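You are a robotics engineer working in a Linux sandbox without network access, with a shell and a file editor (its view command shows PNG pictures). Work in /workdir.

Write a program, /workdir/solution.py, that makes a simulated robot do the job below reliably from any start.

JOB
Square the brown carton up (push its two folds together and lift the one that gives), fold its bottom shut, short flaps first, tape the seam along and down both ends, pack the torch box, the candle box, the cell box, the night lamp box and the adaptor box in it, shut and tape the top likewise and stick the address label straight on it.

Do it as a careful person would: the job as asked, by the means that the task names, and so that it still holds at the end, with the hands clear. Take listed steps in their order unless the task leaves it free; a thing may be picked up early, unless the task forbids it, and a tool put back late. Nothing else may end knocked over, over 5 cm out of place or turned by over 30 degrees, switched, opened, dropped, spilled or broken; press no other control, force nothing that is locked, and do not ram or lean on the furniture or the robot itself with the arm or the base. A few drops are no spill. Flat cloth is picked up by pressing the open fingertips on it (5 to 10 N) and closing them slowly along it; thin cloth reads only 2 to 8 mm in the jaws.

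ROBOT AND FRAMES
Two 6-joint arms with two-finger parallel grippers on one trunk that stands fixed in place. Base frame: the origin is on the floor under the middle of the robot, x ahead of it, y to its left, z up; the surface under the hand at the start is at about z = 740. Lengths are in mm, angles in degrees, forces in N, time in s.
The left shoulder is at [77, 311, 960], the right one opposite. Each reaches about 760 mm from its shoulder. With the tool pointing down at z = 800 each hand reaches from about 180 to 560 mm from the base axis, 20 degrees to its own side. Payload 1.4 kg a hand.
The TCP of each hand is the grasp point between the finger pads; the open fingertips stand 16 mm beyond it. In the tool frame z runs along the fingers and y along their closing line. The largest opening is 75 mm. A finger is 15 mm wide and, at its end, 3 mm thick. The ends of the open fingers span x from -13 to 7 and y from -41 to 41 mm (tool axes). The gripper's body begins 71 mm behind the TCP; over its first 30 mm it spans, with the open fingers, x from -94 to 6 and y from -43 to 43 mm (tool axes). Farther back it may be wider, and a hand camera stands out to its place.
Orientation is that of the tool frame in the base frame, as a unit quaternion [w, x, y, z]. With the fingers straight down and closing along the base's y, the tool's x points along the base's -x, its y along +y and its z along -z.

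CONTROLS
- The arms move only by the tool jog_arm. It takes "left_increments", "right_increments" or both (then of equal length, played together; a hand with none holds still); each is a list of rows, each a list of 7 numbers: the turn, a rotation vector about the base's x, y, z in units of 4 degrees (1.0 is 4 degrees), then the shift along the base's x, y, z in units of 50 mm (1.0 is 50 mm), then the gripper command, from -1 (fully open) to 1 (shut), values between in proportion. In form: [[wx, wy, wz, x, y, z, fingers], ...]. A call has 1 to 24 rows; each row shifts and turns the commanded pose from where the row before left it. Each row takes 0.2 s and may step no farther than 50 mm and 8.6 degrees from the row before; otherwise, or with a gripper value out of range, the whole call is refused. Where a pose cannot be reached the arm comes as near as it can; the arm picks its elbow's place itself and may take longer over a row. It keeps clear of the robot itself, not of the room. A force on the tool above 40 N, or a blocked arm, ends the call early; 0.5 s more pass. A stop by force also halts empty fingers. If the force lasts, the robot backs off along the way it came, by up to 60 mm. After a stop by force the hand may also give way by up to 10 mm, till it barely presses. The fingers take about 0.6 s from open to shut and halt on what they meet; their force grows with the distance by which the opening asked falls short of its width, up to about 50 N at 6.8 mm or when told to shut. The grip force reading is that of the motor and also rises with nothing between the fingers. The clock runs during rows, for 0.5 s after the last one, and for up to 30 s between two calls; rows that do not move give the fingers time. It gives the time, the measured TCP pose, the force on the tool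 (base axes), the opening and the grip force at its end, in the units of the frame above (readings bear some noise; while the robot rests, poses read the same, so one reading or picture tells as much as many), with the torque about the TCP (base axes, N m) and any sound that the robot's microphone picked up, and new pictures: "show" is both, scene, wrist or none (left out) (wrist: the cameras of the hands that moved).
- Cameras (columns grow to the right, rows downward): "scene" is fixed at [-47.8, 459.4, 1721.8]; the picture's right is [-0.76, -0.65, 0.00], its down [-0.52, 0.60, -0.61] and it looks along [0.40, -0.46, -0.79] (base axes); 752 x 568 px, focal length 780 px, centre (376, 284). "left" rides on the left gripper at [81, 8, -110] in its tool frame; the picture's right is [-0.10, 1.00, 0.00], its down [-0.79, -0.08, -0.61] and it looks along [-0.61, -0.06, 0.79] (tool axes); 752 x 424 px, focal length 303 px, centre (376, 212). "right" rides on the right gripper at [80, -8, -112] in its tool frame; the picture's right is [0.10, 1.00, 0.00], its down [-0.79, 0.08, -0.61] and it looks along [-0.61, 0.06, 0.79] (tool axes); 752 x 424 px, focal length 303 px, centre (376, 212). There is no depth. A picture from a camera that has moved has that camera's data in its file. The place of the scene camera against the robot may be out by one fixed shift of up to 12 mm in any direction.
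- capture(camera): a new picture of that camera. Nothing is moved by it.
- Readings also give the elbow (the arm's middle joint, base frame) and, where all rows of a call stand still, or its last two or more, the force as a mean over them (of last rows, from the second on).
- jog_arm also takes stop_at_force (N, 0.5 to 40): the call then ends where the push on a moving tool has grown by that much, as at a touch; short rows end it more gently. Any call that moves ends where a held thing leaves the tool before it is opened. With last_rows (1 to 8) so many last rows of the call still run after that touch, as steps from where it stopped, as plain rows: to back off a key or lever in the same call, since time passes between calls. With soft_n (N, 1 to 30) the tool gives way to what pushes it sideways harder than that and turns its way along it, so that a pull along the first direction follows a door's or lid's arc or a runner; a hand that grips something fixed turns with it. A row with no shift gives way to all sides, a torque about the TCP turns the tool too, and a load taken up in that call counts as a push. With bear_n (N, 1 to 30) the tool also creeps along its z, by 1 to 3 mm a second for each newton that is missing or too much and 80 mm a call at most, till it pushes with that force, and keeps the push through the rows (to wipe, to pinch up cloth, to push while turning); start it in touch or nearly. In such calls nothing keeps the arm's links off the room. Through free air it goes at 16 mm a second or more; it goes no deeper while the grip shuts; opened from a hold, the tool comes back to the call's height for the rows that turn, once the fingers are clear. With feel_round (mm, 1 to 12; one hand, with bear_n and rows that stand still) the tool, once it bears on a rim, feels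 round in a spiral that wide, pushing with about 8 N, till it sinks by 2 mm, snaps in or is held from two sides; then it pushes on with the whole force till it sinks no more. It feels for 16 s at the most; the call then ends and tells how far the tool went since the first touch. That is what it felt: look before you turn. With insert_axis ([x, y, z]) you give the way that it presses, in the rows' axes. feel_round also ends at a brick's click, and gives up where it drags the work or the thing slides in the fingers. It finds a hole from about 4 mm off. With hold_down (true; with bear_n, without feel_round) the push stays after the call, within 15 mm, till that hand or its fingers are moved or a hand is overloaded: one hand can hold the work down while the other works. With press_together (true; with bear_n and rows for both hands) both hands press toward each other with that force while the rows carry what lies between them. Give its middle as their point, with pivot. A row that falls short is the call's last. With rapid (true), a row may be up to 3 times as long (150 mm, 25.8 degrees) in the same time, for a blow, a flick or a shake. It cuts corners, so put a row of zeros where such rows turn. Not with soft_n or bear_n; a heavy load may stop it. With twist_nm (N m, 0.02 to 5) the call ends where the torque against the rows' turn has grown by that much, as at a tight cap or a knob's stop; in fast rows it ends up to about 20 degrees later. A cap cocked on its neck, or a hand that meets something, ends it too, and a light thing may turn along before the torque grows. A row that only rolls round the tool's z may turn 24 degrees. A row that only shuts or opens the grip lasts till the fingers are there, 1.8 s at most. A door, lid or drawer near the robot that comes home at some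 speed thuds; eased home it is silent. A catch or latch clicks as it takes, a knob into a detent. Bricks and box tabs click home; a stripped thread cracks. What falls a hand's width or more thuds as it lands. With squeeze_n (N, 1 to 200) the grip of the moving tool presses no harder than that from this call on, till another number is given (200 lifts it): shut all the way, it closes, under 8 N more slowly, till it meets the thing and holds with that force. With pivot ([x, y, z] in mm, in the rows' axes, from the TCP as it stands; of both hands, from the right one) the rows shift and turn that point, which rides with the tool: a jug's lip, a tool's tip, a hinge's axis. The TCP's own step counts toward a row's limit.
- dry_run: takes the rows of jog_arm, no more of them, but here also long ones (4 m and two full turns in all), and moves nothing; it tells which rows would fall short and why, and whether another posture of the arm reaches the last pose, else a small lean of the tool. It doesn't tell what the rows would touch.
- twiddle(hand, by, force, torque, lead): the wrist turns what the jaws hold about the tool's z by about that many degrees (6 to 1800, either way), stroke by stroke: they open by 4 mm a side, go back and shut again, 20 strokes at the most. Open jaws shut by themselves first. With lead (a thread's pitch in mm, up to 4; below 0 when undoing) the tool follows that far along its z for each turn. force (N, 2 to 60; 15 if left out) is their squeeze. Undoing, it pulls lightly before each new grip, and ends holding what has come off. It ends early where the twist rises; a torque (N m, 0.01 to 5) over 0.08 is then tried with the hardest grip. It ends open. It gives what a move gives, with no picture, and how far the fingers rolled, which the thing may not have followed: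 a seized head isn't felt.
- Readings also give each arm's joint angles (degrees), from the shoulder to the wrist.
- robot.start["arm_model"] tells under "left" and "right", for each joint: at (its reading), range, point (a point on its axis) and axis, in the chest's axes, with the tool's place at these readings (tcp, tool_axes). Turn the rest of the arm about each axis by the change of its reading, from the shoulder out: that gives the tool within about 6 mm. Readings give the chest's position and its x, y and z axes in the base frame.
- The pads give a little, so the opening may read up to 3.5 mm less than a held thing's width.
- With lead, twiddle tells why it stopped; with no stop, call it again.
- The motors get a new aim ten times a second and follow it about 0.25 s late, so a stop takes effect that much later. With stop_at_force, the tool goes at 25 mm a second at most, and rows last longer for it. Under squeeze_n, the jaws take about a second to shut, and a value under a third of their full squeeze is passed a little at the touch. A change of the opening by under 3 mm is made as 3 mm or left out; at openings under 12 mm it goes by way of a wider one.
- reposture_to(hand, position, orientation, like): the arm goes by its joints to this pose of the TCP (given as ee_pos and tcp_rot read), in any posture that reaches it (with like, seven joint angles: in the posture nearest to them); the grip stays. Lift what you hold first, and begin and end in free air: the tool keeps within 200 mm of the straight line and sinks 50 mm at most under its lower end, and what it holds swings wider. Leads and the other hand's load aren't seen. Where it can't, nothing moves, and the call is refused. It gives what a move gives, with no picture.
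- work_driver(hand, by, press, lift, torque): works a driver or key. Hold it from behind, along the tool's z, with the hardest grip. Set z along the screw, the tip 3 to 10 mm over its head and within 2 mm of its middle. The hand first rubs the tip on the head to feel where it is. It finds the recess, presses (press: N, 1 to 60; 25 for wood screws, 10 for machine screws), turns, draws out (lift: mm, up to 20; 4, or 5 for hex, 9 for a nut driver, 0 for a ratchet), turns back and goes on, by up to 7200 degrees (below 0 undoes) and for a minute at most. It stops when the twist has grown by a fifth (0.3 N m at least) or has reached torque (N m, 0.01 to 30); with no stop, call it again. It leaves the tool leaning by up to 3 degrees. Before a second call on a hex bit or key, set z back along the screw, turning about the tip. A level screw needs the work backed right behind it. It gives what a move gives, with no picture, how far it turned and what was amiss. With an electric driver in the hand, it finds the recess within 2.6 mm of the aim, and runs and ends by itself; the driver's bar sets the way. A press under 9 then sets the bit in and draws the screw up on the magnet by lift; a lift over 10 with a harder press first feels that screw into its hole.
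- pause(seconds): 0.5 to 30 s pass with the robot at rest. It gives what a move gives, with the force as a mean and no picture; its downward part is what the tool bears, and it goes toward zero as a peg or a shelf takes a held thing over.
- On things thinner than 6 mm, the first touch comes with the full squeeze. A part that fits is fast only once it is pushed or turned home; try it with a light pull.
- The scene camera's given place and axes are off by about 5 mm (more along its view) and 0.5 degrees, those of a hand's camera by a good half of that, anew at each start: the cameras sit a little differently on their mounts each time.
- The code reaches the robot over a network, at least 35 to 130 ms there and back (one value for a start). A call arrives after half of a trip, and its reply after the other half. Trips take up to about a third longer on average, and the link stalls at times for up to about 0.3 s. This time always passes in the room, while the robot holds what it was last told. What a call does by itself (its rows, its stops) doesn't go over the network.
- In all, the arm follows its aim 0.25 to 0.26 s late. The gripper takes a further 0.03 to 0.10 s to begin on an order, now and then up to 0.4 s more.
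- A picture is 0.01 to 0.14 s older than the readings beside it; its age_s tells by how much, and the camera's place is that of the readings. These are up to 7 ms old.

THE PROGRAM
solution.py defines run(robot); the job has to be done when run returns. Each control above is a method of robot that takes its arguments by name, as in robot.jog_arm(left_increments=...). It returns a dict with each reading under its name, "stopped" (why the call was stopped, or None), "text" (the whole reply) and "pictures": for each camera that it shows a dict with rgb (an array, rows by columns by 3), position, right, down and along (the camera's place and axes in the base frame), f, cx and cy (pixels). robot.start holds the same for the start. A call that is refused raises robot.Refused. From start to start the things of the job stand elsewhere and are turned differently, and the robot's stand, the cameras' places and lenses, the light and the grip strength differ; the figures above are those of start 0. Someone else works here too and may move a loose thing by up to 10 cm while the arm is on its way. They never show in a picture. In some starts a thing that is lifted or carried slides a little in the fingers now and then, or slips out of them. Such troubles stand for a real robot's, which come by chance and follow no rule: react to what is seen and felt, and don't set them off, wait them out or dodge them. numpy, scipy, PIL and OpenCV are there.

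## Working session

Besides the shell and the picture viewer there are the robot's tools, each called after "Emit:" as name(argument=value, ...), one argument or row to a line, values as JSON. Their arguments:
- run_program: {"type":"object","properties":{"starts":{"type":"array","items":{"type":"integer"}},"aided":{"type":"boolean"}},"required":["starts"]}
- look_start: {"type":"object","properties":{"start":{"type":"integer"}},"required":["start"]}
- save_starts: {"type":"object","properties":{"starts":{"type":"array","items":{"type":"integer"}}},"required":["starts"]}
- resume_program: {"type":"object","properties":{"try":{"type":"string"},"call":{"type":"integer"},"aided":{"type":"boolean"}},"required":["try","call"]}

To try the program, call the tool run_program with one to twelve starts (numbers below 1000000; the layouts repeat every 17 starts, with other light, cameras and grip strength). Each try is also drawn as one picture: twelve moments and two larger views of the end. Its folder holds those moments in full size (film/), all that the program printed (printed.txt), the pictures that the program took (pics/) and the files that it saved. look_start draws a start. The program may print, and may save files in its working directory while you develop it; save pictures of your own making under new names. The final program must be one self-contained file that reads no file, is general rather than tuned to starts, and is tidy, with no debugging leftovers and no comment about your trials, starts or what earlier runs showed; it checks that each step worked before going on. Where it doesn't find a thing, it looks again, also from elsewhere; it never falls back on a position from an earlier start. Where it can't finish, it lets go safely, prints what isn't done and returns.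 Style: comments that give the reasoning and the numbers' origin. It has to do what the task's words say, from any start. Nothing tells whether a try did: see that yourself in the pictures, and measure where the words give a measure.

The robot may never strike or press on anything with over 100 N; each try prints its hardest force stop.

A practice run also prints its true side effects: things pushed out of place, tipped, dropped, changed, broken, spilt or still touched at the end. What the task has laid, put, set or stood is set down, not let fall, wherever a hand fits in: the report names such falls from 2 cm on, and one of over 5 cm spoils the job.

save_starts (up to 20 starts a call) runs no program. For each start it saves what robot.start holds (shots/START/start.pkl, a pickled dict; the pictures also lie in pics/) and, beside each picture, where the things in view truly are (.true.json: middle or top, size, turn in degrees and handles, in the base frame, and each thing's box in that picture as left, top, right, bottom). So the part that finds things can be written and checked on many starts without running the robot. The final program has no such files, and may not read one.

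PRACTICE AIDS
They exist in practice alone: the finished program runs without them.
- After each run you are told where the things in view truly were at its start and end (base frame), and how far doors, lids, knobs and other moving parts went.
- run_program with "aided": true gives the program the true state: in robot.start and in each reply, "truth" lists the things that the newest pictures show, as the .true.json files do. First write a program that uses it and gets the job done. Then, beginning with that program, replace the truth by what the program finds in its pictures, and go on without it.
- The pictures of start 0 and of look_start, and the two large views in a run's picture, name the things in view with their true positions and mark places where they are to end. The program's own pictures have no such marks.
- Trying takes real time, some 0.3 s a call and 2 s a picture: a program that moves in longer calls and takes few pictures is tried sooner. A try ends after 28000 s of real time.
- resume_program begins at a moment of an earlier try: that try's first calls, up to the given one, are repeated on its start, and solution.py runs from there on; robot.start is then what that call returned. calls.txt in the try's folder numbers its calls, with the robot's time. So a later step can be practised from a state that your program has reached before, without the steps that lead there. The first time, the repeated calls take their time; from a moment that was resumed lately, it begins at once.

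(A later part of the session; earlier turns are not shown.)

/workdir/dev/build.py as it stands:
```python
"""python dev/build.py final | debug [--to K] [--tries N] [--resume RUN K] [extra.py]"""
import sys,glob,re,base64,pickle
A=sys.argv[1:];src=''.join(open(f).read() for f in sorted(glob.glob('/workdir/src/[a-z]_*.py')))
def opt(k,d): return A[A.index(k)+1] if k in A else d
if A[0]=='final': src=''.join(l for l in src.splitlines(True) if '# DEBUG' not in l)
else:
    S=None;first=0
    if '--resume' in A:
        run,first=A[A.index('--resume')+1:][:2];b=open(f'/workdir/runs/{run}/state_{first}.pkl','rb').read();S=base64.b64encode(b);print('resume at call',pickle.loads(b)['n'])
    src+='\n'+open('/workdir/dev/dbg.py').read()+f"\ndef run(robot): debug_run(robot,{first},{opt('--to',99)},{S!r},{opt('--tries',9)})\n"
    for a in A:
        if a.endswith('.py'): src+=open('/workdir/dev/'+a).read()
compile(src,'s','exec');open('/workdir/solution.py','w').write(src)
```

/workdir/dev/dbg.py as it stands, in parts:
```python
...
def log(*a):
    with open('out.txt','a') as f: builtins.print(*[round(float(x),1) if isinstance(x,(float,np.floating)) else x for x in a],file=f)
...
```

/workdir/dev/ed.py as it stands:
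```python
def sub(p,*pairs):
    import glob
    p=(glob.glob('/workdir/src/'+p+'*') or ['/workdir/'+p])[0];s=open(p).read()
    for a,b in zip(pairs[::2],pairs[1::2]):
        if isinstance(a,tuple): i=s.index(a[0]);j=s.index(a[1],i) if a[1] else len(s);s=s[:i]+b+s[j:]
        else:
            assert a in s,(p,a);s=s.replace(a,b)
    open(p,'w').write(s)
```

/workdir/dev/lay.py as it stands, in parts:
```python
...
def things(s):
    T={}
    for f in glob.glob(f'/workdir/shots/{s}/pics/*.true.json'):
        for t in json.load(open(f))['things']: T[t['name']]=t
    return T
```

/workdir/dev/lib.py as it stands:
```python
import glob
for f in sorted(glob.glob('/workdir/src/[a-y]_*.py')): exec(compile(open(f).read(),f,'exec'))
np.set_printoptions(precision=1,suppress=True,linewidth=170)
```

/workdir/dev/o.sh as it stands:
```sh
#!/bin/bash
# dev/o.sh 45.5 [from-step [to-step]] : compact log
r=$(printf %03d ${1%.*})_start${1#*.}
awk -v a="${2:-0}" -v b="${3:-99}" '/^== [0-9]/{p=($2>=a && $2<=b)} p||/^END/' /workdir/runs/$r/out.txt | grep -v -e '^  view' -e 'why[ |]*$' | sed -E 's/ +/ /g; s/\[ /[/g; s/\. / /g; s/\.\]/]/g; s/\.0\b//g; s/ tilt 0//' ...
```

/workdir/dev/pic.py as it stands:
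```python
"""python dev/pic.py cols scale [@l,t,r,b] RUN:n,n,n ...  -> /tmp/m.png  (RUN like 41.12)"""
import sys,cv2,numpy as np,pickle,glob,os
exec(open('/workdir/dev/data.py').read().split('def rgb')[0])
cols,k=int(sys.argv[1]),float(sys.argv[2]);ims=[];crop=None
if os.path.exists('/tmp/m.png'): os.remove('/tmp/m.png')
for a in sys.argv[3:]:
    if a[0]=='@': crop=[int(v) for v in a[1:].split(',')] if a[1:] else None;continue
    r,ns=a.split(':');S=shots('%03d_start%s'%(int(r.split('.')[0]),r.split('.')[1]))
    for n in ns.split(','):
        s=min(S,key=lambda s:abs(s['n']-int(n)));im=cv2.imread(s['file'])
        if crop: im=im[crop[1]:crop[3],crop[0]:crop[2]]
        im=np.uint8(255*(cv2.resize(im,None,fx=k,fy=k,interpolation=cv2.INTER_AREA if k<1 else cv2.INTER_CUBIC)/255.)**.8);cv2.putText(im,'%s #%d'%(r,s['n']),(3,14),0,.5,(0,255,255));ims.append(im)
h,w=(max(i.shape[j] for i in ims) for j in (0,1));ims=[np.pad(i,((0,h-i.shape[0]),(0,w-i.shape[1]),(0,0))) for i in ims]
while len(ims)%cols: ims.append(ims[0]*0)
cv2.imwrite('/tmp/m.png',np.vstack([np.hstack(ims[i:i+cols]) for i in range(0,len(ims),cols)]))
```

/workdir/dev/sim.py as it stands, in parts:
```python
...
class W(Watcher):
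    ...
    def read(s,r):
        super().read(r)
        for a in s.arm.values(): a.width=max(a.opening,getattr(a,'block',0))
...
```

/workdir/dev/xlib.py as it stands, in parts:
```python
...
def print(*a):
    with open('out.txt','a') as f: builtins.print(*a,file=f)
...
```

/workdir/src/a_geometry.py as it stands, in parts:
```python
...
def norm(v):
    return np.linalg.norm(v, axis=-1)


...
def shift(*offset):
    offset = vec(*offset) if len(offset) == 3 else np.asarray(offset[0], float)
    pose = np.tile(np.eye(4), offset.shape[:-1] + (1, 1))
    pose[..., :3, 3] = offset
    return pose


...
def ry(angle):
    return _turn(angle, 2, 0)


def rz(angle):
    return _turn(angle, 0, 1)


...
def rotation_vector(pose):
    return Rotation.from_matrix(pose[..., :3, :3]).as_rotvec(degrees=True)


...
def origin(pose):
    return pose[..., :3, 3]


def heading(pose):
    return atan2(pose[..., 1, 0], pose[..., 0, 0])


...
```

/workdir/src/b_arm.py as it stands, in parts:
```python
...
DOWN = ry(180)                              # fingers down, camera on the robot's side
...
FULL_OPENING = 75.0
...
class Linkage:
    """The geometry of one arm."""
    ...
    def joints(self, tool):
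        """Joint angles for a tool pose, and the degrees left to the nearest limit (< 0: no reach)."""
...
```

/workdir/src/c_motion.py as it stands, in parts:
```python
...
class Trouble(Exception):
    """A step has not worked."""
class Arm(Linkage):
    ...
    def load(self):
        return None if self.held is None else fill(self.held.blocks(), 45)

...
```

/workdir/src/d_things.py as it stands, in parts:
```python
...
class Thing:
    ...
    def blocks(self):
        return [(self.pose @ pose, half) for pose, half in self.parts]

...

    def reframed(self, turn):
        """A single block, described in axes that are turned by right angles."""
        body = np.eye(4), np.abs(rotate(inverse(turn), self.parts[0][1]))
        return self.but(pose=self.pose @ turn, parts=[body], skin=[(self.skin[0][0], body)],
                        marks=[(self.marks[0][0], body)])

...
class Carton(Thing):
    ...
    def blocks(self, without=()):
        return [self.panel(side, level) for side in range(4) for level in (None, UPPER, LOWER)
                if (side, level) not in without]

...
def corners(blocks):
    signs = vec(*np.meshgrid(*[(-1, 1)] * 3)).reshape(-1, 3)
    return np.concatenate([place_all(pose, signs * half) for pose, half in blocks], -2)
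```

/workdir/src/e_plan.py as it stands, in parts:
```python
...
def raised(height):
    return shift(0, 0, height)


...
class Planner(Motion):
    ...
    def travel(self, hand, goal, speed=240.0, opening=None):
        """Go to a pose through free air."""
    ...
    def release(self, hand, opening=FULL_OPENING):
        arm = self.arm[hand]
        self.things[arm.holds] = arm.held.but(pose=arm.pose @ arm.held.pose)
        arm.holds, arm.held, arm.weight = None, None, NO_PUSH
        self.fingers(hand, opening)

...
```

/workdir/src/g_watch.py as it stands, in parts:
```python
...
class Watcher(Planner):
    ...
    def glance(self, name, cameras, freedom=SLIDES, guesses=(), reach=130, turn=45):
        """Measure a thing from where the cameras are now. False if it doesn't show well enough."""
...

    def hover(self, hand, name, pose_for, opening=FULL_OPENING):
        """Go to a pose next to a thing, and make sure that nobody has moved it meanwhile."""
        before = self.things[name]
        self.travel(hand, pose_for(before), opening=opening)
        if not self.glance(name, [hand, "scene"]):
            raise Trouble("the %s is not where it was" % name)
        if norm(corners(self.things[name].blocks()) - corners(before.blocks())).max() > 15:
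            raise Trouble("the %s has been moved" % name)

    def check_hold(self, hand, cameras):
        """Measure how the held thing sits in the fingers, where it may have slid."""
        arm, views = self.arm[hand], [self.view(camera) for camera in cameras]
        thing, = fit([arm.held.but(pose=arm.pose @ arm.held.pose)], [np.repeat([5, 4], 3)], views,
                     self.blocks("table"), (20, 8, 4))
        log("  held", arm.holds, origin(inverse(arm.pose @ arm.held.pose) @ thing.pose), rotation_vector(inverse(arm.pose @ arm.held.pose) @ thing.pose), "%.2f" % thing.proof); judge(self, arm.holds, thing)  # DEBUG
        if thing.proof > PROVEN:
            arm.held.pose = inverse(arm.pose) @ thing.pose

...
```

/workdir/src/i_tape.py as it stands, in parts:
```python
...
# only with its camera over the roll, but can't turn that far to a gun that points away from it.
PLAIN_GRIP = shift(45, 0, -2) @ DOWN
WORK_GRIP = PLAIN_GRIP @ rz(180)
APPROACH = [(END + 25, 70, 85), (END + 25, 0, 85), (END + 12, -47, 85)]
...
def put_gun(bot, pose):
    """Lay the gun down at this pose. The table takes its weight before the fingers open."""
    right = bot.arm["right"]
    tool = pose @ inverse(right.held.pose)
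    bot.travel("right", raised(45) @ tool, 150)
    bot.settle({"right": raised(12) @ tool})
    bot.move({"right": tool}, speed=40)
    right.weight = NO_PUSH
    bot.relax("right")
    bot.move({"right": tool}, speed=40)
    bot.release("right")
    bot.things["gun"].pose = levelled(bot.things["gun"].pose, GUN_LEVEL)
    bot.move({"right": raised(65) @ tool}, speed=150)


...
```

Emit:
resume_program(
  try="045_start5",
  call=128,
  aided=true,
)

```text
start 5: the program ran to its end; ended at 335 s after 78 calls; force stops 0; side effects: none; picture: runs/046_start5/film.png
truly, at the start (base frame, mm): brown carton middle [410.0, 35.0, 742.0], turned -90.0 degrees; torch box middle [402.0, 399.0, 759.0], turned -8.0 degrees; brown carton inside top [365.0, 35.0, 818.0], turned -90.0 degrees; candle box middle [284.0, 288.0, 755.0], turned 93.0 degrees; cell box middle [648.0, 256.0, 752.0], turned -21.0 degrees; night lamp box middle [490.0, 240.0, 760.0], turned -4.0 degrees; adaptor box middle [606.0, 55.0, 760.0], turned -100.0 degrees; address label middle [630.0, -210.0, 815.0], turned -90.0 degrees; brown carton back bottom flap middle [321.0, -115.0, 751.0], turned to 0.0 degrees (shut 90.0, open 0.0); brown carton front bottom flap middle [321.0, 35.0, 742.0], turned to 0.0 degrees (shut 90.0, open 0.0); brown carton left bottom flap middle [325.0, 70.0, 748.0], turned to 0.0 degrees (shut 90.0, open 0.0); brown carton back wall middle [410.0, -115.0, 751.0], turned to 178.0 degrees (shut 90.0, open 0.0); brown carton left wall middle [410.0, 70.0, 748.0], turned to 2.0 degrees (shut 90.0, open 0.0); brown carton back top flap middle [499.0, -115.0, 751.0], turned to 0.0 degrees (shut 90.0, open 0.0); brown carton front top flap middle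 [499.0, 35.0, 742.0], turned to 0.0 degrees (shut 90.0, open 0.0); brown carton left top flap middle [495.0, 70.0, 748.0], turned to 0.0 degrees (shut 90.0, open 0.0)
truly, at the end (base frame, mm): brown carton middle [382.0, -68.0, 866.0], turned -34.0 degrees; torch box middle [402.0, 399.0, 759.0], turned -8.0 degrees; brown carton inside top [425.0, -4.0, 911.0], turned -34.0 degrees; candle box middle [284.0, 288.0, 755.0], turned 93.0 degrees; cell box middle [648.0, 256.0, 752.0], turned -21.0 degrees; night lamp box middle [490.0, 240.0, 760.0], turned -4.0 degrees; adaptor box middle [606.0, 55.0, 760.0], turned -100.0 degrees; address label middle [630.0, -210.0, 815.0], turned -90.0 degrees; red tape gun middle [340.0, -322.0, 769.0], turned -73.0 degrees; leaking battery middle [375.0, 530.0, 771.0], turned -90.0 degrees; brown carton front bottom flap middle [399.0, -43.0, 940.0], turned to 52.7 degrees (shut 90.0, open 0.0); brown carton left bottom flap middle [366.0, 34.0, 914.0], turned to 88.9 degrees (shut 90.0, open 0.0); brown carton left wall middle [335.0, 57.0, 866.0], turned to 87.4 degrees (shut 90.0, open 0.0); brown carton back bottom flap middle [456.0, 31.0, 940.0], turned to 52.8 degrees (shut 90.0, open 0.0); lantern hood middle [455.0, 680.0, 874.0], turned -90.0 degrees; brown carton right bottom flap middle [490.0, -46.0, 912.0], turned to 91.5 degrees (shut 90.0, open 0.0)
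truly, parts that move: brown carton back bottom flap turns from 90 (shut) to 0 (open) degrees: 0 at the start, -15.8 to 90.3 on the way, 52.8 at the end; brown carton front bottom flap turns from 90 (shut) to 0 (open) degrees: 0 at the start, -5.3 to 90.3 on the way, 52.7 at the end; brown carton left bottom flap turns from 90 (shut) to 0 (open) degrees: 0 at the start, 0 to 145.2 on the way, 88.9 at the end; brown carton back wall turns from 90 (shut) to 0 (open) degrees: 178 at the start, 45 to 178 on the way, 92.6 at the end; brown carton left wall turns from 90 (shut) to 0 (open) degrees: 2 at the start, 2 to 135 on the way, 87.4 at the end; brown carton back top flap turns from 90 (shut) to 0 (open) degrees: 0 at the start, 0 to 2.3 on the way, 1.5 at the end; brown carton front top flap turns from 90 (shut) to 0 (open) degrees: 0 at the start, -0.4 to 1.6 on the way, -0.2 at the end; brown carton left top flap turns from 90 (shut) to 0 (open) degrees: 0 at the start, 0 to 0 on the way, -0 at the end
```

```bash
cd /workdir; dev/o.sh 46.5
```

```text
== 2 folding its bottom call 128 t=197 cpu=0
 plan fold the flaps [28 13.5 8.3 20.6 0 69 2.3 27.8 12.7 39 18.2 0.5 51.8 -1.7] risk 0.93
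 why | | | | | | risk0.05:0 risk0.05:0 | | palm:8 | | palm:9
 6 l [-4 2 -2] 2.9 r [-7 -2 -3] 2
 20 l [7 1 -8] 4.9 r [7 -1 -7] 4.1 #136 [379, -70, 866] yaw -34 tilt 90 ftf=2 lbf=11 lw=83 rbf=9 rw=83
 40 l [3 0 -9] 5.7 r [13 0 -9] 7.9 #138 [380, -69, 866] yaw -34 tilt 90 fbf=-2 ftf=2 lbf=37 lw=83 rbf=23 rw=83
 60 l [4 -1 -9] 7 r [2 -0 -6] 8.4
 80 l [-6 0 8] 5 r [-21 -7 11] 2
 100 l [-5 -2 4] 3.5 r [-1 -6 10] 2
 120 l [-0 -2 1] 3.5 r [6 -1 4] 3.7
 135 l [-2 -2 -2] 2.9 r [2 1 -3] 4.4
 150 l [-1 -1 -0] 2.6 r [-1 2 -3] 4.2
 150 l [-2 -0 0] 2.2 r [-0 2 -3] 4.1 #146 [380, -71, 866] yaw -34 tilt 90 bbf=-4 fbf=-2 ftf=2 lbf=145 lw=88 rbf=152 rw=88
 see #153 carton 0.97 [432 -10 864] -34 c 87.6 [90 -4 88 0] err [2 1 -2] | [380, -71, 866] yaw -34 tilt 90 bbf=-4 fbf=-2 lbf=87 lw=88 rbf=92 rw=88
 plan fold the flaps [12 50 -26.1 -17.8 -0.3 -18.8 -2.1 26.2 46.2 12.7 3.9 -11.5 -16.4 -3 ] risk 0.18
 4 l [-5 2 -2] 2.6 r [-4 -2 -1] 2.9
 12 l [4 2 -3] 3.9 r [4 -2 -4] 4.2
 25 l [11 2 -5] 7.1 r [10 -1 -8] 7.1 #162 [380, -69, 866] yaw -34 tilt 90 bbf=11 fbf=13 lbf=88 lw=88 rbf=92 rw=88
 42 l [4 2 -4] 8.3 r [2 -2 -8] 7.6 #164 [380, -69, 866] yaw -34 tilt 90 bbf=37 fbf=40 lbf=88 lw=88 rbf=92 rw=88
 60 l [-6 2 -5] 6.4 r [-1 -1 -9] 7.2
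 72 l [-6 -0 3] 4.8 r [-0 1 -4] 7.1
 82 l [1 -1 3] 5.2 r [-3 3 -4] 6.2
 89 l [0 -1 2] 5.3 r [-1 5 -3] 6
 89 l [0 -1 2] 5.4 r [-1 5 -3] 5.8 #170 [382, -68, 866] yaw -34 tilt 90 bbf=90 btf=2 fbf=90 lbf=90 lw=88 rbf=92 rw=88
 see #177 carton 0.95 [435 -8 864] -34.4 c 87.5 [90 53 91 51] err [3 0 -3] | [382, -68, 866] yaw -34 tilt 90 bbf=53 btf=2 fbf=53 lbf=89 lw=87 rbf=92 rw=87
== 3 taping its bottom call 177 t=293 cpu=17
 see #180 gun 0.95 [350 -376 769] 2 err [0 -2 0] 0.3
 see #183 gun 0.92 [349 -374 769] 2.5 err [-1 1 0] 0.8
 plan lay the gun down [290.3 -221.1 -72.5] risk 0.01
 see #200 gun 0.88 [297 -241 769] -72.5 err [-1 -1 0] 0.8
!! TROUBLE the gun has been moved #201 [382, -68, 866] yaw -34 tilt 90 bbf=53 btf=2 fbf=53 lbf=89 lw=87 rbf=92 rw=87 #206 [382, -68, 866] yaw -34 tilt 90 bbf=53 btf=2 fbf=53 lbf=89 lw=87 rbf
END 3 taping its bottom: the gun has been moved
```

```bash
cd /workdir && export OMP_NUM_THREADS=1 OPENBLAS_NUM_THREADS=1 && cat > /tmp/g.py <<'E'
exec(open('dev/lib.py').read())
import pickle
L=Linkage('right')
for i in range(17):
    P=pickle.load(open(f'dev/lay/{i}.pkl','rb'));g=P['gun']
    o=[]
    for al in (45,25):
        for lean in (0,10,20,30):
            q,m=L.joints(raised(50)@g@shift(al,0,-2)@ry(-lean)@DOWN);q2,m2=L.joints(g@shift(al,0,-2)@ry(-lean)@DOWN)
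            o.append(int(min(m,m2)))
    print(i,origin(g).round(),round(heading(g)),o,'work',L.joints(g@WORK_GRIP)[1].round(),'feeder',origin(P['feeder']).round(),round(heading(P['feeder'])),'table',origin(P['table']).round())
E
python /tmp/g.py; cat src/j_pack.py src/k_label.py
```

```text
0 [ 299. -446.  769.] -3 [43, 43, 33, 23, 45, 38, 29, 19] work -34.0 feeder [ 617. -350.  815.] 16 table [ 536. -145.  740.]
1 [ 258. -420.  769.] 5 [40, 30, 21, 13, 35, 26, 17, 9] work -26.0 feeder [ 504. -184.  815.] -15 table [486. -45. 740.]
2 [ 336. -370.  769.] 6 [42, 45, 34, 24, 45, 40, 30, 20] work -42.0 feeder [ 651. -232.  815.] -18 table [582. -93. 740.]
3 [ 340. -475.  769.] 12 [39, 50, 46, 38, 41, 51, 42, 34] work -18.0 feeder [ 660. -275.  815.] -14 table [587. -96. 740.]
4 [ 324. -435.  769.] -2 [41, 48, 38, 28, 43, 43, 33, 23] work -37.0 feeder [ 533. -227.  815.] -12 table [533. -97. 740.]
5 [ 350. -373.  769.] 2 [40, 50, 38, 28, 43, 44, 33, 23] work -46.0 feeder [ 633. -213.  815.] 0 table [588. -45. 740.]
6 [ 340. -468.  769.] -5 [37, 51, 45, 35, 40, 51, 40, 30] work -36.0 feeder [ 563. -274.  815.] -16 table [ 539. -136.  740.]
7 [ 445. -590.  769.] 5 [-14, 14, 38, 54, -8, 25, 42, 56] work -20.0 feeder [ 691. -384.  815.] -12 table [ 635. -248.  740.]
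8 [ 324. -336.  769.] -11 [44, 41, 30, 19, 46, 36, 25, 15] work -59.0 feeder [ 599. -162.  815.] 5 table [584. -42. 740.]
9 [ 292. -520.  769.] 2 [40, 51, 43, 35, 42, 48, 40, 32] work -17.0 feeder [ 575. -360.  815.] 0 table [ 530. -192.  740.]
10 [ 455. -474.  769.] -2 [13, 34, 52, 65, 20, 38, 55, 59] work -40.0 feeder [ 678. -290.  815.] 13 table [ 636. -143.  740.]
11 [ 399. -419.  769.] 3 [32, 47, 55, 44, 35, 49, 49, 39] work -40.0 feeder [ 680. -255.  815.] 1 table [635. -92. 740.]
12 [ 347. -368.  769.] 3 [41, 48, 37, 27, 43, 43, 32, 22] work -46.0 feeder [ 628. -204.  815.] 1 table [582. -37. 740.]
13 [ 364. -482.  769.] -9 [33, 48, 54, 42, 36, 50, 48, 37] work -40.0 feeder [ 635. -297.  815.] 7 table [ 623. -143.  740.]
14 [ 405. -549.  769.] 1 [19, 36, 51, 64, 24, 39, 53, 60] work -25.0 feeder [ 709. -351.  815.] -7 table [ 641. -191.  740.]
15 [ 446. -565.  769.] 9 [-9, 25, 41, 56, 9, 29, 44, 58] work -19.0 feeder [ 654. -351.  815.] 7 table [ 588. -187.  740.]
16 [ 458. -524.  769.] 2 [-8, 28, 46, 63, 12, 32, 49, 65] work -30.0 feeder [ 741. -361.  815.] 0 table [ 696. -198.  740.]
# ---------------------------------------------------------------------------------------------
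# Packing. The boxes go in two lanes toward the far end, which leaves the near flap room to be
# creased. A slot is a box's place along and across the carton and the height of what it lies on.
# ---------------------------------------------------------------------------------------------

SLOTS = dict(zip(BOXES, ((38, -35, 0), (37, 32, 0), (-4, 31, 30), (10, -31, 38), (70, 31, 30))))
FLOOR = 8.5 - DEPTH / 2 - 1.5   # two layers of flaps, from the carton's middle
GENTLY = 10.0                   # newtons; enough for a box, and too little to dent it


def size_of(box):
    return 2 * box.parts[0][1]


def box_grip(box, along, lean, tilt=0, askew=0):
    """The hand on a box, in the box's frame. The fingertips go 20 mm down its sides at most."""
    height = size_of(box)[2]
    level = np.maximum(height - 20, 7 + span(box) / 2 * np.abs(sin(tilt)))
    return shift(along, 0, level - height / 2) @ rz(askew) @ rx(tilt) @ ry(-lean) @ DOWN @ raised(-TIP)


def span(box):
    """How wide the hand opens for a box."""
    return min(size_of(box)[1] + 22, FULL_OPENING)


def faced(box, hand, turn=0):
    """The same box, described with its x turned by 0 or 90 degrees and pointing away from the arm."""
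    pose = box.pose @ rz(turn)
    turn += 180 * (pose[:2, 0] @ (origin(pose) - ARM_BASE[hand])[:2] < 0)
    return box.reframed(rz(turn))


def pick_box(bot, hand, name, grip):
    arm = bot.arm[hand]
    bot.hover(hand, name, lambda box: raised(15) @ box.pose @ grip @ raised(-35), span(bot.things[name]))
    box = bot.things[name]
    tool = box.pose @ grip
    bot.settle({hand: tool})
    width = bot.fingers(hand, 0, GENTLY, rows=7)
    log("  width", width)  # DEBUG
    if abs(width - size_of(box)[1]) > 6:
        raise Trouble("the %s was missed" % name)
    box.pose = tool @ shift(0, origin(inverse(tool) @ arm.pose)[1], 0) @ inverse(grip)
    bot.take(hand, name)
    bot.move({hand: raised(15) @ tool @ raised(-30)}, learn=0.7)


def put_box(bot, hand, pose, opening):
    tool = pose @ inverse(bot.arm[hand].held.pose)
    bot.settle({hand: raised(8) @ tool}, 2)
    bot.move({hand: raised(-2) @ tool}, speed=30)
    bot.release(hand, opening)


def move_box(bot, name, room):
    """Move a box to where the left hand can take it squarely, away from the balls of `room`."""
    others, lying = bot.blocks(name), bot.things[name]

    def spots(rows):
        return shift(rows[..., 4], rows[..., 5], origin(lying.pose)[2]) @ rz(rows[..., 6])

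    def risk(hand, turn, rows):
        box = faced(lying, hand, turn)
        grip, spot = box_grip(box, *rows.T[:4]), spots(rows) @ rz(turn)
        balls = move_balls(spot, fill(box.parts, 30))
        total = nearness(gaps(balls, others).min(-1), 10) + nearness(bot.table_margin(balls[..., :3]), 8)
        total = total + nearness(gap_between(balls, room), 8) + 0.2 * nearness(rows[:, 5], 150)
        total = total + 0.1 * (((rows[:, :4] / (30, 100, 10, 10)) ** 2).sum(-1) + abs(turn) / 45)
        for tool in (box.pose @ grip, raised(15) @ box.pose @ grip @ raised(-35), spot @ grip, raised(45) @ spot @ grip):
            total = total + 0.7 * bot.risk({hand: tool}, span(box), others, alone=True)
        return total + bot.risk({"left": spots(rows) @ box_grip(box, 0, 20)}, span(lying), others, alone=True, margin=6)

    tilt = size_of(lying)[2] / 2    # degrees; tilted further, the upper finger would miss the box
    bounds = (-10, 0, -tilt, -12, 230, -100, -100), (10, 60, tilt, 12, 520, 480, 60)
    options = [(hand, turn) for hand in HANDS for turn in (0, 90, -90)
               if size_of(faced(lying, hand, turn))[1] < FULL_OPENING - 6]
    hand, turn = min(options, key=lambda option: least(partial(risk, *option), *bounds, 400, 6)[0])
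    row = choose(partial(risk, hand, turn), *bounds, "reach the " + name, 600, 12)
    log("  by", hand, turn)  # DEBUG
    box = bot.things[name] = faced(lying, hand, turn)
    grip, spot = box_grip(box, *row[:4]), spots(row) @ rz(turn)
    bot.rest(OTHER[hand])
    pick_box(bot, hand, name, grip)
    bot.travel(hand, raised(45) @ spot @ grip, 180)
    put_box(bot, hand, spot, span(box))
    bot.move({hand: raised(45) @ spot @ grip}, speed=150)
    bot.things[name] = box.but(pose=spot).reframed(rz(-turn))
    bot.rest("right")


def way_in(carton, name, box, row, share):
    """The box on its way into its slot (share 0) from above the flaps (1). The row gives its tilt
    toward the middle, and how far ahead and how pitched it starts."""
    along, across, level = SLOTS[name]
    middle = vec(along + row[..., 1] * share**2, across * (1 - share / 2),
                 FLOOR + level + size_of(box)[2] / 2 + (195 - level) * share)
    return levelled(carton.pose) @ shift(middle) @ rx(row[..., 0] * np.sign(across)) @ ry(-row[..., 2] * share**2)


def pack_box(name, bot, attempt):
    bot.rest("right")
    carton = bot.things["carton"]

    def risk(rows):
        grip, others = box_grip(box, *rows.T[:2]), bot.blocks(name)
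        total = 0.05 * ((rows[:, 0] - 5) / 15) ** 2 + 0.03 * (rows[:, 2] / 8) ** 2
        total = total + bot.risk({"left": box.pose @ grip}, span(box), others)
        steps = []
        for share in (0, 0.25, 0.5, 0.75, 1):
            at = way_in(carton, name, box, rows[:, 2:], share)
            steps.append(bot.risk({"left": at @ grip}, opening, others) + (share > 0) * nearness(
                gaps(move_balls(at, fill(box.parts, 30)), carton.blocks()).min(-1), 3))
        return total + np.max(steps, 0)

    bounds = (-12, -10, 0, -40, -10), (22, 40, 12, 40, 30)
    box = bot.things[name] = faced(bot.look(name, ["left"]), "left")
    opening = size_of(box)[1] + 8
    if least(risk, *bounds)[0] > 0.7:
        move_box(bot, name, fill(carton.blocks(), 110))
        box = bot.things[name]
    row = choose(risk, *bounds, "pack the " + name)
    pick_box(bot, "left", name, box_grip(box, *row[:2]))
    held = bot.arm["left"].held

    def tools(*shares):
        return [way_in(carton, name, box, row[2:], share) @ inverse(held.pose) for share in shares]

    bot.travel("left", tools(1)[0], 180)
    bot.check_hold("left", ["left"])
    bot.glance("carton", ["right", "scene"], carton_freedom(1, 3, 0))
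    carton = bot.things["carton"]
    bot.move({"left": tools(1, 0.75, 0.5, 0.25)}, speed=100, learn=0.8)
    put_box(bot, "left", way_in(carton, name, box, row[2:], 0), opening)
    del bot.things[name]
    bot.move({"left": tools(0.25, 0.5, 0.75, 0.95)}, speed=150)


# ---------------------------------------------------------------------------------------------
# The label. It is pinched by the end that sticks out of the feeder and laid along the seam, its
# drooping far end first. The left hand dabs that end down before the right one lets go.
# ---------------------------------------------------------------------------------------------


def label_grip(row):
    """The hand on the label, 22 mm in from its end. A row is its turn, its pitch and its side."""
    return (shift(22 - LABEL[0] / 2, 0, 0) @ rz(row[..., 0]) @ ry(90 + row[..., 1])
            @ rz(90 + 180 * np.round(row[..., 2])) @ raised(-TIP))


def stick_label(bot, attempt):
    carton = bot.look("carton", HANDS, carton_freedom(3, 2))
    feeder = bot.look("feeder", ["right"])
    top, others = levelled(carton.pose) @ raised(TOP), bot.blocks("feeder")

    def risk(rows):
        total = 0.01 * (rows[:, 0] / 30) ** 2 + 0.03 * ((rows[:, 1] - 15) / 10) ** 2
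        for at in (feeder.pose, feeder.pose @ shift(-40, 0, 0), top @ raised(20), top @ shift(-50, 0, 20)):
            total = total + bot.risk({"right": at @ label_grip(rows)}, 20, others + feeder.blocks()[1:], alone=True)
        return total

    grip = label_grip(choose(risk, (-60, 0, 0), (60, 35, 1), "take the label"))
    bot.rest("left")
    bot.hover("right", "feeder", lambda thing: thing.pose @ shift(-45, 0, 0) @ grip, 30)
    tool = bot.things["feeder"].pose @ grip
    bot.settle({"right": bot.things["feeder"].pose @ shift(-28, 0, 0) @ grip})
    bot.settle({"right": tool})
    width = bot.fingers("right", 0)
    log("  width", width)  # DEBUG
    if width < 0.15:
        raise Trouble("the label was missed")
    bot.move({"right": raised(25) @ tool}, speed=40)
    bot.move({"right": raised(130) @ tool})
    bot.travel("right", top @ shift(15, 0, 95) @ grip, 150)
    bot.settle({"right": top @ shift(15, 0, 75) @ grip})
    bot.move({"right": [top @ shift(*step) @ grip for step in ((8, 0, 50), (0, 0, 30), (-4, 0, 20))]}, speed=40)

    def dab(row, along, height=0):
        return touching(top @ rx(-row[..., 0]) @ ry(-row[..., 1]) @ rz(row[..., 2]) @ DOWN,
                        place(top, (along, 0, height)), DOWNWARD)

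    def dab_risk(rows):
        return 0.02 * ((rows[:, :2] / 30) ** 2).sum(-1) + sum(
            bot.risk({"left": dab(rows, along)[0]}, 0, bot.blocks("carton"), carton.blocks()) for along in (0, 45))

    row = choose(dab_risk, (0, -30, -150), (50, 45, 150), "press the label on")
    bot.travel("left", dab(row, 25, 35)[0], opening=0)
    for force in (0, 6):
        bot.press("left", dab(row, 25), force)
    bot.fingers("right", 16)
    bot.move({"right": top @ shift(-50, 0, 20) @ grip}, speed=30)
    bot.move({"right": top @ shift(-60, -60, 90) @ grip}, speed=150)
    for last, along in ((25, 0), (0, -25), (-25, -47), (-47, 47)):
        bot.move({"left": [dab(row, last, 18)[0], dab(row, along, 18)[0], dab(row, along)[0]]})
        bot.press("left", dab(row, along), 6)
    bot.move({"left": dab(row, along, 50)[0]}, speed=150)
```

```bash
cd /workdir && python dev/pic.py 2 1 46.5:182,183,199,200 && sed -n 183,200p runs/046_start5/calls.txt
```

```text
183 299.3 s capture
184 300.7 s jog_arm
185 301.4 s jog_arm
186 302.2 s jog_arm
187 303.0 s jog_arm
188 304.5 s jog_arm
189 306.3 s jog_arm
190 309.5 s jog_arm
191 310.6 s jog_arm
192 311.4 s jog_arm
193 312.3 s jog_arm
194 313.3 s jog_arm
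195 315.3 s jog_arm
196 316.9 s jog_arm
197 322.6 s jog_arm
198 323.3 s jog_arm
199 323.4 s capture
200 323.5 s capture
```

View /tmp/m.png

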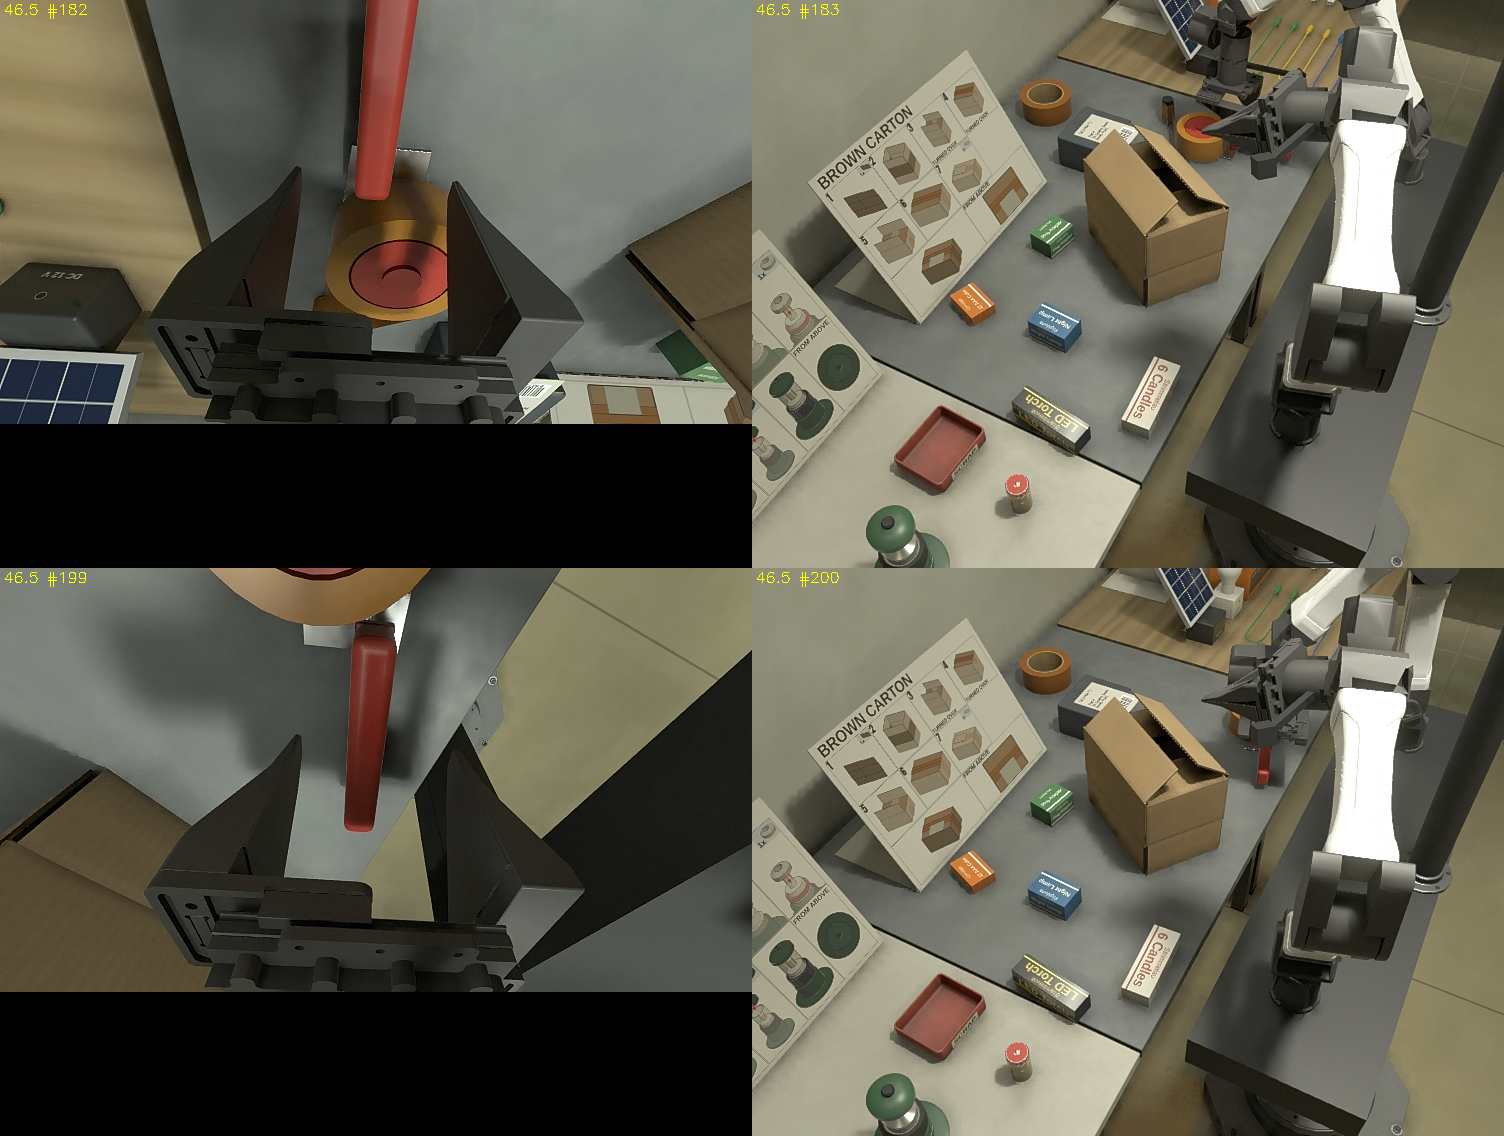

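```bash
cd /workdir && cat > /tmp/e.py <<'E'
exec(open('/workdir/dev/ed.py').read())
sub('g_', ('    def hover(', '    def check_hold'), '''    def hover(self, hand, name, pose_for, opening=FULL_OPENING):
        """Go to a pose next to a thing, and make sure that nobody has moved it meanwhile."""
        planned = self.things[name]
        for _ in range(2):
            before = self.things[name]
            self.travel(hand, pose_for(before), opening=opening)
            if not self.glance(name, [hand, "scene"]):
                raise Trouble("the %s is not where it was" % name)
            if self.things[name].away_from(planned) > 35:   # the grip has to be planned anew
                break
            if self.things[name].away_from(before) < 12:
                return
        raise Trouble("the %s has been moved" % name)

''')
sub('d_', '''    def reframed(self''', '''    def away_from(self, other):
        """How far it lies from another copy of itself, at the corner that differs most."""
        return norm(corners(self.blocks()) - corners(other.blocks())).max()

    def reframed(self''')
sub('i_', '''PLAIN_GRIP = shift(45, 0, -2) @ DOWN
WORK_GRIP = PLAIN_GRIP @ rz(180)''', '''WORK_GRIP = shift(45, 0, -2) @ DOWN @ rz(180)
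PLAIN_GRIP = shift(42, 0, -2) @ ry(-17) @ DOWN      # leaning, it reaches further''',
'''    bot.release("right")
''','''    bot.release("right")
    log("  laid", origin(bot.things["gun"].pose), rotation_vector(bot.things["gun"].pose))  # DEBUG
''')
E
python /tmp/e.py && python dev/build.py debug --to 10 --tries 2 --resume 046_start5 3
```

```text
resume at call 177
```

Emit:
resume_program(
  try="046_start5",
  call=177,
  aided=true,
)

```text
start 5: the program ran to its end; ended at 543 s after 162 calls; force stops 0; side effects: none; picture: runs/047_start5/film.png
truly, at the start (base frame, mm): brown carton middle [410.0, 35.0, 742.0], turned -90.0 degrees; torch box middle [402.0, 399.0, 759.0], turned -8.0 degrees; brown carton inside top [365.0, 35.0, 818.0], turned -90.0 degrees; candle box middle [284.0, 288.0, 755.0], turned 93.0 degrees; cell box middle [648.0, 256.0, 752.0], turned -21.0 degrees; night lamp box middle [490.0, 240.0, 760.0], turned -4.0 degrees; adaptor box middle [606.0, 55.0, 760.0], turned -100.0 degrees; address label middle [630.0, -210.0, 815.0], turned -90.0 degrees; brown carton back bottom flap middle [321.0, -115.0, 751.0], turned to 0.0 degrees (shut 90.0, open 0.0); brown carton front bottom flap middle [321.0, 35.0, 742.0], turned to 0.0 degrees (shut 90.0, open 0.0); brown carton left bottom flap middle [325.0, 70.0, 748.0], turned to 0.0 degrees (shut 90.0, open 0.0); brown carton back wall middle [410.0, -115.0, 751.0], turned to 178.0 degrees (shut 90.0, open 0.0); brown carton left wall middle [410.0, 70.0, 748.0], turned to 2.0 degrees (shut 90.0, open 0.0); brown carton back top flap middle [499.0, -115.0, 751.0], turned to 0.0 degrees (shut 90.0, open 0.0); brown carton front top flap middle [499.0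, 35.0, 742.0], turned to 0.0 degrees (shut 90.0, open 0.0); brown carton left top flap middle [495.0, 70.0, 748.0], turned to 0.0 degrees (shut 90.0, open 0.0)
truly, at the end (base frame, mm): brown carton middle [393.0, -68.0, 792.0], turned 142.0 degrees; torch box middle [447.0, -59.0, 766.0], turned -37.0 degrees; candle box middle [284.0, 288.0, 755.0], turned 93.0 degrees; cell box middle [648.0, 256.0, 752.0], turned -21.0 degrees; night lamp box middle [490.0, 240.0, 760.0], turned -4.0 degrees; adaptor box middle [606.0, 55.0, 760.0], turned -100.0 degrees; address label middle [630.0, -210.0, 815.0], turned -90.0 degrees; red tape gun middle [329.0, -302.0, 769.0], turned -71.0 degrees; leaking battery middle [375.0, 530.0, 771.0], turned -90.0 degrees; brown carton right top flap middle [349.0, 63.0, 877.0], turned to 1.2 degrees (shut 90.0, open 0.0); brown carton front top flap middle [393.0, -68.0, 881.0], turned to 0.5 degrees (shut 90.0, open 0.0); lantern hood middle [455.0, 680.0, 874.0], turned -90.0 degrees; brown carton back top flap middle [481.0, 57.0, 881.0], turned to 0.5 degrees (shut 90.0, open 0.0); brown carton left top flap middle [526.0, -74.0, 877.0], turned to -1.4 degrees (shut 90.0, open 0.0); scrap tray middle [525.0, 515.0, 755.0], turned -93.0 degrees; lantern globe middle [455.0, 680.0, 834.0], turned -90.0 degrees
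truly, parts that move: brown carton back bottom flap turns from 90 (shut) to 0 (open) degrees: 0 at the start, -5.7 to 90.4 on the way, 90.3 at the end; brown carton front bottom flap turns from 90 (shut) to 0 (open) degrees: 0 at the start, -5.3 to 90.3 on the way, 90.2 at the end; brown carton left bottom flap turns from 90 (shut) to 0 (open) degrees: 0 at the start, 0 to 145.2 on the way, 90 at the end; brown carton back wall turns from 90 (shut) to 0 (open) degrees: 178 at the start, 92.4 to 178 on the way, 92.6 at the end; brown carton left wall turns from 90 (shut) to 0 (open) degrees: 2 at the start, 2 to 87.7 on the way, 87.4 at the end; brown carton back top flap turns from 90 (shut) to 0 (open) degrees: 0 at the start, 0 to 2.3 on the way, 0.5 at the end; brown carton front top flap turns from 90 (shut) to 0 (open) degrees: 0 at the start, -0.4 to 1.6 on the way, 0.5 at the end; brown carton left top flap turns from 90 (shut) to 0 (open) degrees: 0 at the start, -3.8 to 0 on the way, -1.4 at the end
```

```bash
cd /workdir && dev/o.sh 47.5
```

```text
== 3 taping its bottom call 177 t=293 cpu=0
 see #180 gun 0.96 [349 -375 769] 2 err [-0 -1 0] 0.3
 see #183 gun 0.95 [348 -373 769] 2.1 err [-1 1 0] 0.4
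 plan lay the gun down [290 -218.4 -71.6] risk 0.01
 laid [289.3 -217.8 769.5] [-0 0.1 -71.3]
 see #196 gun 0.87 [291 -218 769] -71.6 err [-1 -2 0] 0.7
 see #203 carton 0.98 [436 -8 864] -34.2 c 87.4 [91 52 91 52] err [3 1 -2] | [382, -68, 866] yaw -34 tilt 90 bbf=53 fbf=53 lbf=89 lw=87 rbf=92 rw=87
 held gun [3 0 -2.9] [-4.3 -2.8 -0.2] 0.72
 see #207 gun 0.72 [572 -96 1218] -67.3 err [0 -1 1] -27 tilt 90
 (150.5, 0, 85) [150 -1 -2] 
 plan hold the carton [-75 0 0 -2.4 28.6 0 ] risk 0.01
 hold [-86.8 1.3 -3.4] #214 [382, -68, 866] yaw -34 tilt 90 bbf=90 fbf=90 lbf=90 lw=87 rbf=92 rw=87
 (137.5, -47, 85) [137 1 -46] 
 (125.5, -47, 85) [122 -3 -53] 
 >> 217 heard: rip
 (125.5, -29, 85) [122 -3 -37] heard: rip
 (125.5, -12, 85) [122 -3 -19] heard: rip
 (104, 18, 75) [104 2 17] heard: rip
 >> 220 heard: rip
 (104, 12, 72) [95 3 11] heard: ripheard: rip
 >> 221 heard: rip
 (80, 12, 72) [78 0 11] heard: ripheard: ripheard: rip
 (60, 12, 72) [60 -2 11] heard: ripheard: ripheard: rip #223 [382, -68, 866] yaw -34 tilt 90 bbf=90 fbf=90 lbf=90 lw=87 rbf=92 rw=87
 plan hold the carton [0.6 55 30.8 0 24.6 12.6] risk 0.04 #228 [381, -69, 866] yaw -34 tilt 90 bbf=90 fbf=90 lbf=90 lw=87 rbf=92 rw=87
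 (20, 12, 62) [18 -1 12] heard: ripheard: ripheard: rip
 >> 230 heard: snap, rip
 (-25, 12, 55) [-23 -2 12] ripheard: ripheard: ripheard: snap, rip
 >> 231 heard: rip
 (-60, 12, 55) [-59 -0 12] ripheard: ripheard: snap, ripheard: rip
 (-85, 12, 50) [-85 0 12] ripheard: ripheard: snap, ripheard: rip
 (-103, 12, 45) [-103 1 13] ripheard: ripheard: snap, ripheard: rip #234 [381, -69, 866] yaw -34 tilt 90 bbf=90 fbf=90 lbf=90 lw=87 rbf=92 rw=87
 (-137.5, -22, 45) [-137 1 -22] ripheard: ripheard: snap, ripheard: rip
 >> 236 heard: snap, rip
 (-125.5, -20, 45) [-121 -4 -21] ard: snap, ripheard: ripheard: snap, rip
 (-125.5, -35, 45) [-122 -3 -36] ard: snap, ripheard: ripheard: snap, rip
 (-125.5, -50, 45) [-122 -3 -51] ard: snap, ripheard: ripheard: snap, rip #239 [381, -69, 866] yaw -34 tilt 90 bbf=90 fbf=90 lbf=90 lw=87 rbf=92 rw=87
 (-150.5, -45, 56) [-152 2 -44] 
 (-160.5, 20, 75) [-164 -0 21] 
 >> 242 heard: snap
 (-160.5, 60, 75) [-163 1 60] heard: snap
 (-160.5, 100, 75) [-162 1 100] heard: snap
 plan lay the gun down [290.3 -218.9 -71.9] risk 0.01
 laid [287.5 -223.8 767.9] [-1.4 -1.2 -71 ]
== 4 turning it over call 251 t=407 cpu=7
 see #256 carton 0.97 [430 -6 864] -33.7 c 87.5 [90 88 90 91] err [1 -0 -3] | [379, -66, 866] yaw -34 tilt 90 bbf=90 fbf=90 lbf=90 lw=87 rbf=92 rw=87
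 plan turn the carton over [-72.3 41.6 22.2 0.3 -16.1 41.8 25.4 0.4] risk 0.31
 see #270 carton 0.90 [529 -70 851] 59.2 c 88 [90 92 90 92] err [1 2 -3] | [477, -130, 853] yaw 52 tilt 87 bbf=90 fbf=90 lbf=90 lw=87 rbf=90 rw=87
 plan stand the carton [438.9 -8.6 -36.9] risk 0.07
 plan carry the carton [1 35.6 0.1 14 0.4] risk 0.02
 by right 2
 see #284 carton 0.96 [442 -9 791] -38.1 c 92 [-2 -1 1 3] err [1 -2 -2] | [391, -67, 792] yaw 142 tilt 90 bbf=90 fbf=90 lbf=90 lw=87 rbf=90 rw=87
== 5 packing the torch box call 284 t=474 cpu=14
 see #288 torch box 0.83 [408 400 759] -9.2 err [-1 3 0] -0.9
 plan pack the torch box [22 28.9 8.1 -15 -2.9] risk 0.47
 why | | finger:4 palm:8 | joint:-3 | palm:7 | joint:7 | | | | | |
 see #291 torch box 0.87 [408 399 759] -9.1 err [-0 2 0] -0.8
 width 37.6
 held torch box [0.6 2.7 -4 ] [6.8 6.3 2.8] 0.56
 see #296 torch box 0.56 [450 -34 955] -36 err [-1 1 -1] 2.3 tilt 8
 see #298 carton 0.95 [441 -9 791] -38.1 c 92.3 [-2 0 2 3] err [0 -3 -2] | [391, -67, 792] yaw 142 tilt 90 bbf=90 fbf=90 lbf=90 lw=87 rbf=90 rw=87
== 6 packing the candle box call 304 t=506 cpu=18
 see #307 candle box 0.49 [290 277 755] -87 err [-1 -10 0] 0.3
 see #310 candle box 0.37 [303 457 755] 0.4 err [12 171 0] -2.3
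 see #313 candle box 0.69 [290 287 755] -87 err [-1 1 0] 0.3
 see #316 candle box 0.33 [295 270 755] -80.3 err [5 -17 0] 7
!! TROUBLE the candle box can't be found #317 [393, -68, 792] yaw 142 tilt 90 bbf=90 fbf=90 lbf=90 lw=87 rbf=90 rw=87
 see #324 candle box 0.68 [290 289 755] -87 err [-1 2 0] 0.3
 see #327 candle box 0.39 [304 456 755] -179.5 err [13 170 0] -2.2
 see #330 candle box 0.48 [290 277 755] -87.5 err [-1 -10 0] -0.3
 see #333 candle box 0.39 [305 459 755] 0.3 err [13 172 0] -2.4
!! TROUBLE the candle box can't be found #334 [393, -68, 792] yaw 142 tilt 90 bbf=90 fbf=90 lbf=90 lw=87 rbf=90 rw=87 #339 [393, -68, 792] yaw 142 tilt 90 bbf=90 fbf=90 lbf=90 lw=87 rbf=90 r
END 6 packing the candle box: the candle box can't be found
```

```bash
cd /workdir; python dev/pic.py 3 2.2 @310,100,530,320 47.5:223,228,234,239,256,270 && cp /tmp/m.png /tmp/m1.png && python dev/pic.py 2 1 47.5:254,255,268,269
```

```text
(no output)
```

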